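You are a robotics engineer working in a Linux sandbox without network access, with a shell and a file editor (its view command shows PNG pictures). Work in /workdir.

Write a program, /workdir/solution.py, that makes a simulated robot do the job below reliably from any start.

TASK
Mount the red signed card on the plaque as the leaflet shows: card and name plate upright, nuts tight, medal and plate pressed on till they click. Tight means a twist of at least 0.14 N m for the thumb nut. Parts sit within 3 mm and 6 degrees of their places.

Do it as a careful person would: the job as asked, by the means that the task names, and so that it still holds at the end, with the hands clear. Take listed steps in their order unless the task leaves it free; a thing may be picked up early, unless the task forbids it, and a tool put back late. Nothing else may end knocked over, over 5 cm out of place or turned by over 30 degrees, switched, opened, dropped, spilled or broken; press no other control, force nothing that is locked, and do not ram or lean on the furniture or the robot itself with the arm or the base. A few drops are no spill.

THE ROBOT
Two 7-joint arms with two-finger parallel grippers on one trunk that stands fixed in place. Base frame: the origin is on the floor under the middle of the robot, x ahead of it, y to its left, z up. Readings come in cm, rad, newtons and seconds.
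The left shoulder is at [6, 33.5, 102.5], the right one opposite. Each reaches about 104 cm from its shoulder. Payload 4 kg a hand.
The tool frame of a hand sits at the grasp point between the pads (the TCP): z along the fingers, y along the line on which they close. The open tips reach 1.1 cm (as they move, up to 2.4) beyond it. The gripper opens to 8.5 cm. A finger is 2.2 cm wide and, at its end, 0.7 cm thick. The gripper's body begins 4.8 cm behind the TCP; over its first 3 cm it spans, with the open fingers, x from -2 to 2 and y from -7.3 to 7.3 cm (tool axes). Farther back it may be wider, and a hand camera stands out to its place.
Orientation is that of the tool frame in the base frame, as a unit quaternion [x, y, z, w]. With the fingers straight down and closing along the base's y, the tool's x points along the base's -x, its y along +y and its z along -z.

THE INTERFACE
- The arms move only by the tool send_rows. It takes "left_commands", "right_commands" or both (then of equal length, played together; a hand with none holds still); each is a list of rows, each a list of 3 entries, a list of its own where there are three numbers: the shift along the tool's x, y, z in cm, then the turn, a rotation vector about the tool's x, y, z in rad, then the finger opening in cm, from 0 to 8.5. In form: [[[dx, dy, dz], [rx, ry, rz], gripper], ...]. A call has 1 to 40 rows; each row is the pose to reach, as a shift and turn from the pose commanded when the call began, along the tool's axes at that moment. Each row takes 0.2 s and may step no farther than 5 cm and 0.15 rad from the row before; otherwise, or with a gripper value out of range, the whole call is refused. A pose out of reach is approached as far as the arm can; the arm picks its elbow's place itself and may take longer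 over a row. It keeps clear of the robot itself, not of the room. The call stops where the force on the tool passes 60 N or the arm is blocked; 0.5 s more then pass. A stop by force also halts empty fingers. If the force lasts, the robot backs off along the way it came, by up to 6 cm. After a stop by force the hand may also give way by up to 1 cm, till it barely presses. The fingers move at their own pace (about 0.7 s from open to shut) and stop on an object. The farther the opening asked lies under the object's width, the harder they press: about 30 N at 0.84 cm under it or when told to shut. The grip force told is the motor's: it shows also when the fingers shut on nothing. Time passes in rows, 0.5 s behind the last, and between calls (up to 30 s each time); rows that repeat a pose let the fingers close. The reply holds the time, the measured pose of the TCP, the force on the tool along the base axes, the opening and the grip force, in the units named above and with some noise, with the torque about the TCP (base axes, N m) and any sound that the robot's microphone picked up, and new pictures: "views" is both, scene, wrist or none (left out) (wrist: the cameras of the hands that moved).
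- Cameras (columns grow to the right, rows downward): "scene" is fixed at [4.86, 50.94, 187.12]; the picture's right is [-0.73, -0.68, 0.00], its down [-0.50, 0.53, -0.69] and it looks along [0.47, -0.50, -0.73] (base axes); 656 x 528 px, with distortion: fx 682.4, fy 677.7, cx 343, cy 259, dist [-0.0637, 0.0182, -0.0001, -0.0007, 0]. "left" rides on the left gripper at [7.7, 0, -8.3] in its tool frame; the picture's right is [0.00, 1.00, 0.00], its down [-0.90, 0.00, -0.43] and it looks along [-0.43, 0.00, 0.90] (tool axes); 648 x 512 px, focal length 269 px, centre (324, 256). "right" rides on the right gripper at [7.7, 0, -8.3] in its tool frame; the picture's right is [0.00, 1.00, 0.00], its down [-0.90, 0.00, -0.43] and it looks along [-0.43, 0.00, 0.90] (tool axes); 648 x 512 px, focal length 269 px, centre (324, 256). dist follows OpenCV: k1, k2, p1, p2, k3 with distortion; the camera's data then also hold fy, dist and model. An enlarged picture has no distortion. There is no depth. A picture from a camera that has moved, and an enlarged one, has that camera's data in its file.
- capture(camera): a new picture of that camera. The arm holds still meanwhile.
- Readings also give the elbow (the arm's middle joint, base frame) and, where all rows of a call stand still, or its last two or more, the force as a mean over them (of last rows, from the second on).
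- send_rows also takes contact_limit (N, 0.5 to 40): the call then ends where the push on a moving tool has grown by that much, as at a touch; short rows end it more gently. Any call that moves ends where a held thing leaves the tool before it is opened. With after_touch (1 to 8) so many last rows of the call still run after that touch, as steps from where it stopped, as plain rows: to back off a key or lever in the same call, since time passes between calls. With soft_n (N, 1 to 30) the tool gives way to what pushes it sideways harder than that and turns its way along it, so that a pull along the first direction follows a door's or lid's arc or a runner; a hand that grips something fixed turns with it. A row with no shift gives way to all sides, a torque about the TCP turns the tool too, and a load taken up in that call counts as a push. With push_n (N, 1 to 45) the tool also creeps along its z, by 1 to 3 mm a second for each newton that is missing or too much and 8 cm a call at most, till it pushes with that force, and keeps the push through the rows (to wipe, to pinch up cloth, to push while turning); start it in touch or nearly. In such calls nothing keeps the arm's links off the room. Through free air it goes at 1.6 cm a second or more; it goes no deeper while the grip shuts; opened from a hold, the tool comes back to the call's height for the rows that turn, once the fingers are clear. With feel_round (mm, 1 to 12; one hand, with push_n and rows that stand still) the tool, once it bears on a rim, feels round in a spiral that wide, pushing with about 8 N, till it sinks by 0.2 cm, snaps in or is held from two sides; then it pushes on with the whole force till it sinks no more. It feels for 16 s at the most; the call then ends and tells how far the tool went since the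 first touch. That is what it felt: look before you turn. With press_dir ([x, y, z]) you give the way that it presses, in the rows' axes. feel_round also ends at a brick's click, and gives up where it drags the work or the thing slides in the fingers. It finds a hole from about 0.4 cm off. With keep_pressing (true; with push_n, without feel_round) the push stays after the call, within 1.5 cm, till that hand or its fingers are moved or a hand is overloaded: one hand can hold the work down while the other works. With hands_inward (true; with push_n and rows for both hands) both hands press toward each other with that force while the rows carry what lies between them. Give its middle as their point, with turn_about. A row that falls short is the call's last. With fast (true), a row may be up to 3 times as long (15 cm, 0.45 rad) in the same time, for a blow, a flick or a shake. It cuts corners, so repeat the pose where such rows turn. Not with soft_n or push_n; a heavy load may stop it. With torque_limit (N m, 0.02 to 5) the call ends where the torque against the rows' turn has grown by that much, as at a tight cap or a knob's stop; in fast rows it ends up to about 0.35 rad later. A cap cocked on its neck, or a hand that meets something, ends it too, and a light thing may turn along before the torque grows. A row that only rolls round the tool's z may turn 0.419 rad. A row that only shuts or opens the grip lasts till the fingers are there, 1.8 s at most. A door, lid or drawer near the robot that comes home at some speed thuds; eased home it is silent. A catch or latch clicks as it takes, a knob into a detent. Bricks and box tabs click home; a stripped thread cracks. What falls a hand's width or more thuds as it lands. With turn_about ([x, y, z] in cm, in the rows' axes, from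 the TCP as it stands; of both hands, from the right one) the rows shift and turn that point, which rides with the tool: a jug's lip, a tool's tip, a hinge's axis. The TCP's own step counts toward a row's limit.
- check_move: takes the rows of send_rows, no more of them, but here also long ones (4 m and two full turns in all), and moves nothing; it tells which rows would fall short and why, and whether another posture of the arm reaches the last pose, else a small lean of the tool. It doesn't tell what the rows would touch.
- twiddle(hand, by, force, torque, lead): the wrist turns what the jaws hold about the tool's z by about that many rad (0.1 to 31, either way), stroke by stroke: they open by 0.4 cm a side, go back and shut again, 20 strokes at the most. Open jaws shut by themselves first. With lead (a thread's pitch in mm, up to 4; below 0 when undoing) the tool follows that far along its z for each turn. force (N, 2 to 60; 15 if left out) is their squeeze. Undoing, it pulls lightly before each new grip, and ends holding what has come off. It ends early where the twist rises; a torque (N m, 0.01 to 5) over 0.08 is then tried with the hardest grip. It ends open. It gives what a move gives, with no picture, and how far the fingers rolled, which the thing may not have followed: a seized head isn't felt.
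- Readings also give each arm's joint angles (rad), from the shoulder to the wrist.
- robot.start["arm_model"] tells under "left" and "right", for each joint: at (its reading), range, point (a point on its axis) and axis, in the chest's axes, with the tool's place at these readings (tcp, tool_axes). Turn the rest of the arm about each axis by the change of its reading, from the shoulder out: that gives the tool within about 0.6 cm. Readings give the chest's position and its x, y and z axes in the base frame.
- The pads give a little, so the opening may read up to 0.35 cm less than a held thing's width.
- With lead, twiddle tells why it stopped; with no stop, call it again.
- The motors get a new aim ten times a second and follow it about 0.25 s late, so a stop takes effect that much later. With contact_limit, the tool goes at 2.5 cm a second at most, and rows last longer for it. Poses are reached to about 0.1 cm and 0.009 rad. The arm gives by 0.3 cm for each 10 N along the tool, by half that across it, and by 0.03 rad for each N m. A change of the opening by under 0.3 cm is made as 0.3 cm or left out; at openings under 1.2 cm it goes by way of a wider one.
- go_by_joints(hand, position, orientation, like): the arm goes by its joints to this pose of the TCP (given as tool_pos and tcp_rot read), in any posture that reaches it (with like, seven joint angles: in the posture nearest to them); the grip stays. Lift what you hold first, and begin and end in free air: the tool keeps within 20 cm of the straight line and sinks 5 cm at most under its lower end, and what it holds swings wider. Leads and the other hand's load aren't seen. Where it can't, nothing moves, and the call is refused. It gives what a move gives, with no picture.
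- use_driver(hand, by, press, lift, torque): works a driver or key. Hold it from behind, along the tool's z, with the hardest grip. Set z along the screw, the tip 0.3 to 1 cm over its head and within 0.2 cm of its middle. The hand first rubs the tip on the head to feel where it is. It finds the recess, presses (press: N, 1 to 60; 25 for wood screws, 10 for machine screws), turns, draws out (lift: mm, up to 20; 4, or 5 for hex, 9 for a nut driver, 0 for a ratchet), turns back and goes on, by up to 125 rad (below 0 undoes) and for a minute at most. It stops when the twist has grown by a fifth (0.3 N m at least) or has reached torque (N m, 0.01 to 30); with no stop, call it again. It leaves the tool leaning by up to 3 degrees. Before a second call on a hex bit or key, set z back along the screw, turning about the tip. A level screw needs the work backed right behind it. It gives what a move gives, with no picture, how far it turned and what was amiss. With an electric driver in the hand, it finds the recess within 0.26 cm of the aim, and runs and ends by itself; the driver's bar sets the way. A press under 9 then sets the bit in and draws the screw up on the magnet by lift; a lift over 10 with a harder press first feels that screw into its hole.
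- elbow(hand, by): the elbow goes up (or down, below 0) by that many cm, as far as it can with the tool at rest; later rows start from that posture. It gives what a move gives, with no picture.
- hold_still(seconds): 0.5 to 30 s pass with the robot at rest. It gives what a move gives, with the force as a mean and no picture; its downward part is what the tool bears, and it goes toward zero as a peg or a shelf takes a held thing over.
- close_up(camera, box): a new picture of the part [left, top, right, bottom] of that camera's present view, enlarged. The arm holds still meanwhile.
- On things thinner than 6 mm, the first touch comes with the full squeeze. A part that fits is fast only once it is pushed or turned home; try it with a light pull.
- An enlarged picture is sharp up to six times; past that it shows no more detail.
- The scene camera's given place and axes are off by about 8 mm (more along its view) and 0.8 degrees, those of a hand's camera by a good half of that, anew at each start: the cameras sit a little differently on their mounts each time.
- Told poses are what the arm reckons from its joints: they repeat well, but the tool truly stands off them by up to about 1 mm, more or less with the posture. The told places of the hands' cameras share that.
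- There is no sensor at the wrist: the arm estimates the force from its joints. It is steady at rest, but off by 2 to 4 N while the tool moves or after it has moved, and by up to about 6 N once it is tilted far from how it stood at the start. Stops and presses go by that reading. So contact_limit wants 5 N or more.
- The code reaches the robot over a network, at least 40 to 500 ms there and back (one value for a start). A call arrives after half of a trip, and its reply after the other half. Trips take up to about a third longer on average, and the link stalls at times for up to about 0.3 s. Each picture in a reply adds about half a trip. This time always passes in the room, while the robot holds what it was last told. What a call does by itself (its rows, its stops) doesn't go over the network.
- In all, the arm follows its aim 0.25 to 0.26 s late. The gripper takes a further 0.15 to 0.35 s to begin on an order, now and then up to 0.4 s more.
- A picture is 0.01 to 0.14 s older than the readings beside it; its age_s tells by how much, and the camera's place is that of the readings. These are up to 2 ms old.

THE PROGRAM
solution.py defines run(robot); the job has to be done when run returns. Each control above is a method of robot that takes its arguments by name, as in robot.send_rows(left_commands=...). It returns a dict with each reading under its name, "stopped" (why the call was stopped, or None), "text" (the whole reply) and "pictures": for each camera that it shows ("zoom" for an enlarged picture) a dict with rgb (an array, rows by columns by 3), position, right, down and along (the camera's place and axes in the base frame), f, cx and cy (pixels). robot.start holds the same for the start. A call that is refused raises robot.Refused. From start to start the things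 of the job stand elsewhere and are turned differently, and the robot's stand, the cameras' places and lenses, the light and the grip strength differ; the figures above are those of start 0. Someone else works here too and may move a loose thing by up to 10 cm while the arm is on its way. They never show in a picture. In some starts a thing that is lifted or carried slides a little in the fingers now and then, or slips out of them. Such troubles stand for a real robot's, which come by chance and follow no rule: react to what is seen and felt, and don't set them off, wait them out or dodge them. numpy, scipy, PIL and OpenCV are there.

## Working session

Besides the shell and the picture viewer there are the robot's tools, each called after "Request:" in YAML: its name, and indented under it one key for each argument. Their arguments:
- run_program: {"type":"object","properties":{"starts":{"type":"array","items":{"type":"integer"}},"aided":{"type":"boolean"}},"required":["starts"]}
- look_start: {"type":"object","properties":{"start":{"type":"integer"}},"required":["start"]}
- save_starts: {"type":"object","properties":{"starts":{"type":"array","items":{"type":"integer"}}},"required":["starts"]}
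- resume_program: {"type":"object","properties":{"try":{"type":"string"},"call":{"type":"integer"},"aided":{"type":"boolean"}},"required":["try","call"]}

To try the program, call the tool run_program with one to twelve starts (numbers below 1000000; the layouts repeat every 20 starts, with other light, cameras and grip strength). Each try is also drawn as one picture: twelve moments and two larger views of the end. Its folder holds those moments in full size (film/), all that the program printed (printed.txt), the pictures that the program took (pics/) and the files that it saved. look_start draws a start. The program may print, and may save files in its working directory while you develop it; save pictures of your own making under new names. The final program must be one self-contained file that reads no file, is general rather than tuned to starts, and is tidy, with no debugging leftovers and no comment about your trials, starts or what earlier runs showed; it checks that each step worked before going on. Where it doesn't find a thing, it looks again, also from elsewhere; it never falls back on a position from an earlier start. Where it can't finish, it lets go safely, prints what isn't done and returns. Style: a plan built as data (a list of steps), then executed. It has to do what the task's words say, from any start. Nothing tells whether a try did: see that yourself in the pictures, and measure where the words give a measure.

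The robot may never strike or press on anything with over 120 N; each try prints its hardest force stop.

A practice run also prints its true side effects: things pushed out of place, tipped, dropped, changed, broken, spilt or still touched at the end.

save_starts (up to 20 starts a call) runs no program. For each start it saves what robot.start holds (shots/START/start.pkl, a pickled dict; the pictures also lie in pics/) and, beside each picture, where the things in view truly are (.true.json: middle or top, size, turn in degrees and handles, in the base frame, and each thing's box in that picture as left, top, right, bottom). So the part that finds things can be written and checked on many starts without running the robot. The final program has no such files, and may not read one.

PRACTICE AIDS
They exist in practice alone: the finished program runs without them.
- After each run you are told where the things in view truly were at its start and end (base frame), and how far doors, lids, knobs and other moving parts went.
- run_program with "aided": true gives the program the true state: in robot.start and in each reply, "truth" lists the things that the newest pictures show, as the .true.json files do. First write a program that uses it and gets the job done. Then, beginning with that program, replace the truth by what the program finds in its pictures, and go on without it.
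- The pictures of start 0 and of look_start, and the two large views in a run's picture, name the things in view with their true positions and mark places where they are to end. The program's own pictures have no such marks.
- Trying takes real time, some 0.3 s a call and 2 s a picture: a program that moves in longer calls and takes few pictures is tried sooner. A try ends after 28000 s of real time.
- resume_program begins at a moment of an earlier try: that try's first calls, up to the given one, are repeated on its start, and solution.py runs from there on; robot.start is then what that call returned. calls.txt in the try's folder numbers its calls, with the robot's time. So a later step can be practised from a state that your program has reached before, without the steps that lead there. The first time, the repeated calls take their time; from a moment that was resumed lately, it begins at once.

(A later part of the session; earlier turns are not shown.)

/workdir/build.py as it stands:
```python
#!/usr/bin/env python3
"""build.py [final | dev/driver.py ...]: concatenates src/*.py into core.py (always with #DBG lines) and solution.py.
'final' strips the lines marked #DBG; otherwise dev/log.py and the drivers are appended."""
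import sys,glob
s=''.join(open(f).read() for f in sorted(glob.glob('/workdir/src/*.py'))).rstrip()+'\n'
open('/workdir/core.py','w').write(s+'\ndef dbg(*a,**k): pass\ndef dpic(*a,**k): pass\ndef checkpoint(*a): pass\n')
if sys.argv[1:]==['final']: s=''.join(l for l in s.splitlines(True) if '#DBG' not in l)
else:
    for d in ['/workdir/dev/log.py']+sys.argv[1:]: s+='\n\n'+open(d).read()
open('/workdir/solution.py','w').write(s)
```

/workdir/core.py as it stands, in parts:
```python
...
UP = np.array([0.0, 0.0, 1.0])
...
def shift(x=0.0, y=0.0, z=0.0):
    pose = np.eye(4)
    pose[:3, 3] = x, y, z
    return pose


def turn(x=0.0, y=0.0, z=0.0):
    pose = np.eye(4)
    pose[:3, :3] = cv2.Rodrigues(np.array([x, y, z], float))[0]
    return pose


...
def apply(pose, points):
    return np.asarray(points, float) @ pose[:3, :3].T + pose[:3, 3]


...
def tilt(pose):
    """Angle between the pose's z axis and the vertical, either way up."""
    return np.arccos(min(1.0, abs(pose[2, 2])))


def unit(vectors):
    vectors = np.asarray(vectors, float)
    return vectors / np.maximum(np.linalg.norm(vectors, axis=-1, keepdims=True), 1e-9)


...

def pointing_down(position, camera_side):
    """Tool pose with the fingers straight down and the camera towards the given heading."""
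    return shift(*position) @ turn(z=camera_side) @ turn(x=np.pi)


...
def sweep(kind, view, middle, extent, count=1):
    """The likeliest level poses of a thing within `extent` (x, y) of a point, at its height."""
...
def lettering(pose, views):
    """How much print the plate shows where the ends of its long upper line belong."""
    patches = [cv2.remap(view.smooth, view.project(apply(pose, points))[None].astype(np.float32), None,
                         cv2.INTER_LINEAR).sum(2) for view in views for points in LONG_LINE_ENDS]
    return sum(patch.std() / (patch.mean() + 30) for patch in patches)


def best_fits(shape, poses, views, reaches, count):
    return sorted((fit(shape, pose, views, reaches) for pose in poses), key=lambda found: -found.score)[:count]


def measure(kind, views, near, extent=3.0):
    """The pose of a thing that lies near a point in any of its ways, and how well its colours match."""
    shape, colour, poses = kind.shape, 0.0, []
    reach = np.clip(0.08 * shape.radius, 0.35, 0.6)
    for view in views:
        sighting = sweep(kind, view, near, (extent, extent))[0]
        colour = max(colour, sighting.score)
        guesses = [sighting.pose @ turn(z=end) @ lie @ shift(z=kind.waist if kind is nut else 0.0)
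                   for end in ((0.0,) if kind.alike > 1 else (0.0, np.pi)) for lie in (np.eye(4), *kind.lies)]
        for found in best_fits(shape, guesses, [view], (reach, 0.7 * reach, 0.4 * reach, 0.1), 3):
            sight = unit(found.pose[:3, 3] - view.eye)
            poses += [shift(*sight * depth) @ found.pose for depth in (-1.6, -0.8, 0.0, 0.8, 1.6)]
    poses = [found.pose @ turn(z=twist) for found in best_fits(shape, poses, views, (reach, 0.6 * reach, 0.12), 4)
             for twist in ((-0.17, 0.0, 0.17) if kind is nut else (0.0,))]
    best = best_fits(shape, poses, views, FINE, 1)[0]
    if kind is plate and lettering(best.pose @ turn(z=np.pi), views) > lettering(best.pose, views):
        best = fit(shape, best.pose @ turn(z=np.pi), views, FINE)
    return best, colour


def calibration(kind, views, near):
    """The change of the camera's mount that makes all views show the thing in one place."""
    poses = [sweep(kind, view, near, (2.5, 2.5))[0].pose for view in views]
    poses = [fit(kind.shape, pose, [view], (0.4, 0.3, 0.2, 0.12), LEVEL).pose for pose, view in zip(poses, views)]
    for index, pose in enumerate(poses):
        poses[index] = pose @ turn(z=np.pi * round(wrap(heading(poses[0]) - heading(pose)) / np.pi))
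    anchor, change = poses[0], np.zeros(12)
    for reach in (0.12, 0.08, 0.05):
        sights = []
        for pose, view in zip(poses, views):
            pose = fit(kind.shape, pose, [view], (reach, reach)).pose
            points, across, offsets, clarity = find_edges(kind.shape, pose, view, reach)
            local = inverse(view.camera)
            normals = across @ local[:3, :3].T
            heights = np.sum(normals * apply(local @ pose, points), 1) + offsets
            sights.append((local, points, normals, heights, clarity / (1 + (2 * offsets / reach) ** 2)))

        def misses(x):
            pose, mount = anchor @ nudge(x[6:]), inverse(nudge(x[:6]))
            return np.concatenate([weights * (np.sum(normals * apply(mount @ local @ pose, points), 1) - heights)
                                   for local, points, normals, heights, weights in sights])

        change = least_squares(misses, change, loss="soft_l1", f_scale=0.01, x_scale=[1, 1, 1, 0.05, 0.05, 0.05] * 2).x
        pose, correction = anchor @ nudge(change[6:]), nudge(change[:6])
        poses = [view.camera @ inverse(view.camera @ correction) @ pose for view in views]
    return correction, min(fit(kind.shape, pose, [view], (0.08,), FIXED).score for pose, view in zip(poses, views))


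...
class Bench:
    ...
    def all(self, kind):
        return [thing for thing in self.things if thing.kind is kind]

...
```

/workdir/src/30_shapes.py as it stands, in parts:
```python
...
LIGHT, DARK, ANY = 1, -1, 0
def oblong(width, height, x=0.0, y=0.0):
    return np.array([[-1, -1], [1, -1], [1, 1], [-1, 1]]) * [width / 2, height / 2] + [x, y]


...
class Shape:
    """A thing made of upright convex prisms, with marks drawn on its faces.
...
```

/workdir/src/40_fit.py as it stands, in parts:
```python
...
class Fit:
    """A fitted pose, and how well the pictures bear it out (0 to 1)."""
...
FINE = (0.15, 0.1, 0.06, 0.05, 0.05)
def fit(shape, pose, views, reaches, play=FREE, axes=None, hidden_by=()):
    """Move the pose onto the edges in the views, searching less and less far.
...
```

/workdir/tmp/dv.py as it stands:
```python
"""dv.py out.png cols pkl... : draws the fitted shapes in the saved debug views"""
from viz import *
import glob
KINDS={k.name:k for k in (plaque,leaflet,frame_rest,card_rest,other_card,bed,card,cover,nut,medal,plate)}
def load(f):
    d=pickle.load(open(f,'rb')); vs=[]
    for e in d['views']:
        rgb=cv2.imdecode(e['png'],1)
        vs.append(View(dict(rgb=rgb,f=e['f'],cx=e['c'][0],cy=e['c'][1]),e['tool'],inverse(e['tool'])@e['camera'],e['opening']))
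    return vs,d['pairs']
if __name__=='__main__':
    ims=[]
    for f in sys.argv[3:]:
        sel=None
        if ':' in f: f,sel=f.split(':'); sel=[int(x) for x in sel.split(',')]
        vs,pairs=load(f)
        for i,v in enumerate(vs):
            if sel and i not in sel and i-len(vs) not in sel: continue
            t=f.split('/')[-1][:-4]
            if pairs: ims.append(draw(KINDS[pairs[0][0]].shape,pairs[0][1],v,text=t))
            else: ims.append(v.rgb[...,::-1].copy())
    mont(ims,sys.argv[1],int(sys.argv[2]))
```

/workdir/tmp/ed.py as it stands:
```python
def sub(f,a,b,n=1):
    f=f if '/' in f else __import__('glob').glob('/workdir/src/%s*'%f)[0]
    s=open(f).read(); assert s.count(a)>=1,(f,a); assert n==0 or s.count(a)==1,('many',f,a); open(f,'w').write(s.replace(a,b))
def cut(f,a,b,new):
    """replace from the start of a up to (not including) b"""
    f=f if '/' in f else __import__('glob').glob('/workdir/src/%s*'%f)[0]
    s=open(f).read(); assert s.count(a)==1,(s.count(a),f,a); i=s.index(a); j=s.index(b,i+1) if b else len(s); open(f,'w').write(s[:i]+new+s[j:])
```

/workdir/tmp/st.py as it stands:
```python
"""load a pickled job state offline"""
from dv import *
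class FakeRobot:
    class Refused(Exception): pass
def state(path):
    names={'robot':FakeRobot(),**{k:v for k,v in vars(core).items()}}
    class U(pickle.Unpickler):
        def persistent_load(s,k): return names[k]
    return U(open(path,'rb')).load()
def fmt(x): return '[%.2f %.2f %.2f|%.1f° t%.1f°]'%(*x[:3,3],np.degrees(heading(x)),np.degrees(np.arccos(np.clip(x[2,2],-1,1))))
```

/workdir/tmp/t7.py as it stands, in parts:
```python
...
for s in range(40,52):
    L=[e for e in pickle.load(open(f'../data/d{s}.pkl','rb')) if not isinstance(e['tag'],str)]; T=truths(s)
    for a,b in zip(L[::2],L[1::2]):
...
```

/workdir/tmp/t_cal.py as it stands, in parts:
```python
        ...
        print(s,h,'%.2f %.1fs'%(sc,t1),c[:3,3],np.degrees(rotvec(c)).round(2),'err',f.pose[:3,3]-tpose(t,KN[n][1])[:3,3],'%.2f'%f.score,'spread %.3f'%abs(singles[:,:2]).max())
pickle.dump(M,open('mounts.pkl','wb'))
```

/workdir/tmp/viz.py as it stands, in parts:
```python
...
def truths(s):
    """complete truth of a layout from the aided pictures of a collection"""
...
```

```bash
cd /workdir/tmp && python - <<'E'
from ed import *
sub('10','''def pointing_down(''','''def off_line(start, through, point):
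    """How far a point lies off the line through two others."""
    return np.linalg.norm(np.cross(unit(through - start), point - start))


def pointing_down(''')
cut('50','def measure(','def calibration','''def guesses(kind, view, near, taken):
    """How well a place near a point has the thing's colours, and poses in which it may lie there."""
    free = [sighting for sighting in sweep(kind, view, near, (3.0, 3.0), 1 + len(taken))
            if all(off_line(view.eye, sighting.pose[:3, 3], point) > 1.3 for point in taken)]
    return (free[0].score if free else 0.0,
            [sighting.pose @ turn(z=end) @ lie @ shift(z=kind.waist if kind is nut else 0.0) for sighting in free[:1]
             for end in ((0.0,) if kind.alike > 1 else (0.0, np.pi)) for lie in (np.eye(4), *kind.lies)])


def measure(kind, views, near, taken=()):
    """The pose of a thing that lies near a point in any of its ways, and how well its colours match.

    taken: the middles of other things like it, which are to be passed over
    """
    shape, colour, best = kind.shape, 0.0, Fit(shift(*near), 0.0)
    reach = np.clip(0.08 * shape.radius, 0.35, 0.6)
    for rise in (0.0, 2.2, -2.2):
        poses = []
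        for view in views:
            match, rough = guesses(kind, view, near + rise * UP, taken)
            colour = max(colour, match)
            for found in best_fits(shape, rough, [view], (reach, 0.7 * reach, 0.4 * reach, 0.1), 3):
                sight = unit(found.pose[:3, 3] - view.eye)
                poses += [shift(*sight * depth) @ found.pose for depth in (-1.6, -0.8, 0.0, 0.8, 1.6)]
        poses = [found.pose @ turn(z=twist) for found in best_fits(shape, poses, views, (reach, 0.6 * reach, 0.12), 4)
                 for twist in ((-0.17, 0.0, 0.17) if kind is nut else (0.0,))]
        for found in best_fits(shape, poses, views, FINE, len(poses)):
            if found.score > best.score and all(np.linalg.norm(found.pose[:3, 3] - point) > 1.3 for point in taken):
                best = found
        if best.score > 1.45 * kind.sure:
            break
    if kind is plate and lettering(best.pose @ turn(z=np.pi), views) > lettering(best.pose, views):
        best = fit(shape, best.pose @ turn(z=np.pi), views, FINE)
    return best, colour


''')
E
cd .. && ./build.py && cd tmp && (H=3 timeout 560 python t_meas.py bed cover card > /tmp/m1.txt 2>&1 & H=3 timeout 560 python t_meas.py nut medal plate > /tmp/m2.txt 2>&1; wait; cat /tmp/m1.txt /tmp/m2.txt)
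```

```text
card bed 12 score [0.526 0.538 0.542 0.546] sweep [0.462 0.474 0.478 0.493] med err [ 0.02   0.015  0.019 -0.046] t 3.2
acrylic cover 12 score [0.539 0.554 0.566 0.566] sweep [0.332 0.362 0.376 0.397] med err [0.041 0.003 0.058 0.062] t 3.8
signed card 12 score [0.665 0.668 0.737 0.741] sweep [0.504 0.557 0.597 0.602] med err [-0.028  0.01   0.085  0.247] t 3.4
42 football medal 0.73 0.30 [-0.106  0.005  0.269] yaw -0.6 tilt 27/26
42 name plate 0.50 0.65 [-0.125  0.057  0.292] yaw 0.3 tilt 0/0
43 thumb nut 0.53 0.61 [ 0.01   0.005 -0.364] yaw 14.5 tilt 0/180
43 thumb nut 0.40 0.38 [-0.002  0.316  0.139] yaw -0.2 tilt 91/90
48 name plate 0.50 0.54 [-0.151  0.028 -0.082] yaw 0.5 tilt 9/0
thumb nut 48 score [0.398 0.525 0.54  0.56 ] sweep [0.341 0.362 0.376 0.384] med err [  0.036   0.011   0.058 -13.385] t 2.4
walnut plaque 24 score [0.43  0.446 0.447 0.456] sweep [0.434 0.448 0.449 0.454] med err [ 0.019 -0.002  0.03   0.169] t 2.7
football medal 12 score [0.723 0.729 0.799 0.799] sweep [0.277 0.305 0.412 0.456] med err [-0.042 -0.033  0.162 -0.056] t 2.6
name plate 12 score [0.503 0.505 0.552 0.579] sweep [0.41  0.467 0.472 0.479] med err [-0.031 -0.017  0.157  0.041] t 5.2
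```

```bash
cd /workdir/tmp && python - <<'E'
from ed import *
cut('50','def guesses(','def calibration','''def measure_at(kind, views, near, taken):
    """The best fit of a thing that lies at about a point's height in any of its ways, and its colours' match."""
    shape, colour, poses = kind.shape, 0.0, []
    reach = np.clip(0.08 * shape.radius, 0.35, 0.6)
    for view in views:
        sightings = (sighting for sighting in sweep(kind, view, near, (3.0, 3.0), 1 + len(taken))
                     if all(off_line(view.eye, sighting.pose[:3, 3], point) > 1.3 for point in taken))
        for sighting in islice(sightings, 1):
            colour = max(colour, sighting.score)
            guesses = [sighting.pose @ turn(z=end) @ lie @ shift(z=kind.waist if kind is nut else 0.0)
                       for end in ((0.0,) if kind.alike > 1 else (0.0, np.pi)) for lie in (np.eye(4), *kind.lies)]
            for found in best_fits(shape, guesses, [view], (reach, 0.7 * reach, 0.4 * reach, 0.1), 3):
                sight = unit(found.pose[:3, 3] - view.eye)
                poses += [shift(*sight * depth) @ found.pose for depth in (-1.6, -0.8, 0.0, 0.8, 1.6)]
    poses = [found.pose @ turn(z=twist) for found in best_fits(shape, poses, views, (reach, 0.6 * reach, 0.12), 4)
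             for twist in ((-0.17, 0.0, 0.17) if kind is nut else (0.0,))]
    fits = (found for found in best_fits(shape, poses, views, FINE, len(poses))
            if all(np.linalg.norm(found.pose[:3, 3] - point) > 1.3 for point in taken))
    return next(fits, Fit(shift(*near), 0.0)), colour


def measure(kind, views, near, taken=()):
    """Fit a thing that lies near a point, or above or below it; also tell how well its colours match.

    taken: the middles of other things like it, which are to be passed over
    """
    results = []
    for place in near + np.outer((0.0, 2.2, -2.2), UP):
        results.append(measure_at(kind, views, place, taken))
        found = results[-1][0]
        if found.score > kind.sure and abs(found.pose[2, 3] - place[2]) > 1.0:
            results.append(measure_at(kind, views, found.pose[:3, 3], taken))
        best = max((found for found, _ in results), key=lambda found: found.score)
        if best.score > 1.45 * kind.sure:
            break
    if kind is plate and lettering(best.pose @ turn(z=np.pi), views) > lettering(best.pose, views):
        best = fit(kind.shape, best.pose @ turn(z=np.pi), views, FINE)
    return best, max(colour for _, colour in results)


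''')
E
cd .. && ./build.py && cd tmp && cat > t_plate.py <<'E'
from st import *
M=pickle.load(open('mounts.pkl','rb'))
text=[(oblong(4.2, 0.36, 0, 0.44), 0, DARK), (oblong(3.04, 0.34, 0, -0.51), 0, DARK)]
def mk(extra,t=.78,tone=ANY): return Shape([(oblong(5.4, 2.6), -t, -0.08, tone), (oblong(5.24, 2.44), -0.8, 0, tone),(oblong(3.2, 0.8), -1.5, -0.7, tone)],text+extra,.1)
V_={'now':mk([]),'crease':mk([(oblong(5.32,2.52),-.04,ANY)]),'creaseL':mk([(oblong(5.32,2.52),-.04,LIGHT)]),'only':mk([(oblong(5.34,2.54),-.03,ANY)],tone=None)}
D=[]
for s in range(40,52):
    L=[e for e in pickle.load(open(f'../data/d{s}.pkl','rb')) if not isinstance(e['tag'],str)]; T=truths(s)
    for a,b in zip(L[::2],L[1::2]):
        n,c=a['tag']
        if n=='name plate':
            t=min(T,key=lambda t:np.linalg.norm(np.subtract(t['centre'],c))); D.append((s,[V(e,M[s,e['hand']]) for e in(a,b)],np.array(c),t['tilt']))
for f in sorted(glob.glob('../runs/01[57]*/dbg/*inspect_name_plate.pkl')):
    vs,p=load(f); P=p[0][1]
    if '0440' not in f: D.append((f[8:28],vs,apply(P,[0,0,-.75]),-1))
for s,vs,c,tl in D:
    P=measure(plate,vs,c+[0,0,.75])[0].pose; out=[]
    for n,sh in V_.items():
        q=max((fit(sh,shift(z=dz)@P@turn(x=a),vs,(.25,*FINE)) for dz in(-.3,0,.3) for a in(-.15,0,.15)),key=lambda q:q.score)
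        out.append('%s %.2f %s t%.1f'%(n,q.score,(apply(q.pose,[0,0,-.75])-c).round(2),np.degrees(tilt(q.pose))))
    print(s,tl,' | '.join(out))
E
python t_plate.py
```

```text
40 0 now 0.62 [-0.02 -0.02  0.2 ] t1.1 | crease 0.61 [-0.02 -0.02  0.2 ] t1.7 | creaseL 0.60 [-0.02 -0.02  0.2 ] t1.6 | only 0.65 [-0.01 -0.02  0.21] t1.3
41 0 now 0.58 [-0.04 -0.01  0.13] t0.8 | crease 0.58 [-0.04 -0.02  0.16] t0.3 | creaseL 0.56 [-0.04 -0.02  0.15] t0.2 | only 0.61 [-0.06 -0.02  0.15] t1.0
42 0 now 0.50 [-0.12  0.06  0.29] t0.2 | crease 0.55 [-0.08  0.07  0.29] t2.2 | creaseL 0.55 [-0.08  0.07  0.29] t2.2 | only 0.59 [-0.06  0.06  0.28] t2.2
43 0 now 0.66 [0.05 0.01 0.02] t1.8 | crease 0.60 [0.05 0.01 0.05] t1.9 | creaseL 0.60 [0.05 0.01 0.03] t1.1 | only 0.63 [0.06 0.   0.07] t0.3
44 0 now 0.55 [-0.08 -0.07  0.18] t0.2 | crease 0.59 [-0.08 -0.07  0.22] t0.4 | creaseL 0.59 [-0.08 -0.07  0.22] t0.3 | only 0.61 [-0.09 -0.06  0.23] t0.6
45 0 now 0.61 [ 0.   -0.02  0.14] t0.7 | crease 0.57 [-0.01 -0.02  0.15] t0.4 | creaseL 0.55 [-0.01 -0.02  0.14] t0.7 | only 0.59 [-0.   -0.02  0.14] t0.6
46 0 now 0.62 [-0.02  0.01  0.17] t2.7 | crease 0.58 [-0.02  0.    0.2 ] t2.7 | creaseL 0.57 [-0.02  0.01  0.19] t2.6 | only 0.59 [-0.04  0.    0.23] t0.6
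47 23 now 0.58 [ 0.   -0.   -0.03] t22.7 | crease 0.61 [-0.01  0.   -0.04] t23.0 | creaseL 0.60 [-0.    0.   -0.04] t23.1 | only 0.62 [-0.01  0.   -0.04] t23.1
48 0 now 0.54 [-0.03  0.01  0.1 ] t0.9 | crease 0.53 [-0.05 -0.    0.11] t1.6 | creaseL 0.53 [-0.05  0.    0.11] t1.9 | only 0.57 [-0.15 -0.01  0.21] t9.9
49 0 now 0.64 [-0.07 -0.07  0.18] t0.5 | crease 0.64 [-0.08 -0.06  0.2 ] t1.0 | creaseL 0.63 [-0.08 -0.07  0.19] t0.6 | only 0.69 [-0.08 -0.06  0.19] t1.0
50 0 now 0.62 [ 0.04 -0.07  0.1 ] t1.0 | crease 0.62 [ 0.04 -0.07  0.11] t0.6 | creaseL 0.62 [ 0.04 -0.07  0.11] t0.7 | only 0.63 [ 0.04 -0.07  0.12] t0.3
51 0 now 0.62 [-0.04 -0.08  0.17] t1.2 | crease 0.61 [-0.05 -0.08  0.19] t0.7 | creaseL 0.61 [-0.04 -0.08  0.19] t0.6 | only 0.62 [-0.06 -0.08  0.19] t1.4
015_start64/dbg/0100 -1 now 0.56 [-0.01 -0.01  0.01] t0.6 | crease 0.60 [-0.01 -0.01  0.03] t0.7 | creaseL 0.60 [-0.01 -0.01  0.03] t0.8 | only 0.66 [-0.01 -0.01  0.04] t0.5
015_start65/dbg/0100 -1 now 0.63 [0.   0.01 0.02] t0.9 | crease 0.59 [0.   0.01 0.03] t0.7 | creaseL 0.58 [0.   0.01 0.03] t0.8 | only 0.62 [-0.    0.01  0.03] t0.7
017_start60/dbg/0100 -1 now 0.52 [-0.06  0.01  0.03] t1.1 | crease 0.57 [-0.03  0.01  0.01] t1.1 | creaseL 0.57 [-0.03  0.01  0.01] t1.0 | only 0.63 [-0.03 -0.    0.01] t0.2
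017_start66/dbg/0101 -1 now 0.58 [-0.01  0.02  0.06] t0.9 | crease 0.53 [-0.01  0.02  0.06] t0.9 | creaseL 0.53 [-0.01  0.01  0.06] t1.0 | only 0.54 [-0.06  0.01  0.07] t2.9
017_start66/dbg/0460 -1 now 0.50 [-0.02  0.01  0.01] t3.2 | crease 0.53 [ 0.01 -0.    0.05] t1.1 | creaseL 0.53 [ 0.01 -0.01  0.03] t0.6 | only 0.57 [ 0.02 -0.    0.04] t0.6
017_start66/dbg/0482 -1 now 0.56 [0.   0.   0.02] t1.7 | crease 0.50 [0.02 0.03 0.01] t3.8 | creaseL 0.50 [ 0.02  0.03 -0.01] t4.2 | only 0.52 [-0.03  0.06  0.15] t1.9
017_start66/dbg/0497 -1 now 0.55 [ 0.02 -0.    0.09] t1.9 | crease 0.54 [0.01 0.01 0.05] t0.4 | creaseL 0.52 [0.02 0.   0.04] t1.5 | only 0.55 [-0.01 -0.03  0.12] t2.4
017_start66/dbg/0524 -1 now 0.53 [-0.01 -0.    0.04] t1.1 | crease 0.57 [ 0.05 -0.04  0.02] t1.4 | creaseL 0.56 [ 0.05 -0.04  0.02] t1.4 | only 0.58 [ 0.03 -0.04  0.03] t0.8
017_start67/dbg/0097 -1 now 0.61 [0.12 0.02 0.11] t22.2 | crease 0.62 [0.12 0.02 0.11] t22.4 | creaseL 0.62 [0.13 0.02 0.11] t22.9 | only 0.64 [0.1  0.02 0.11] t22.7
```

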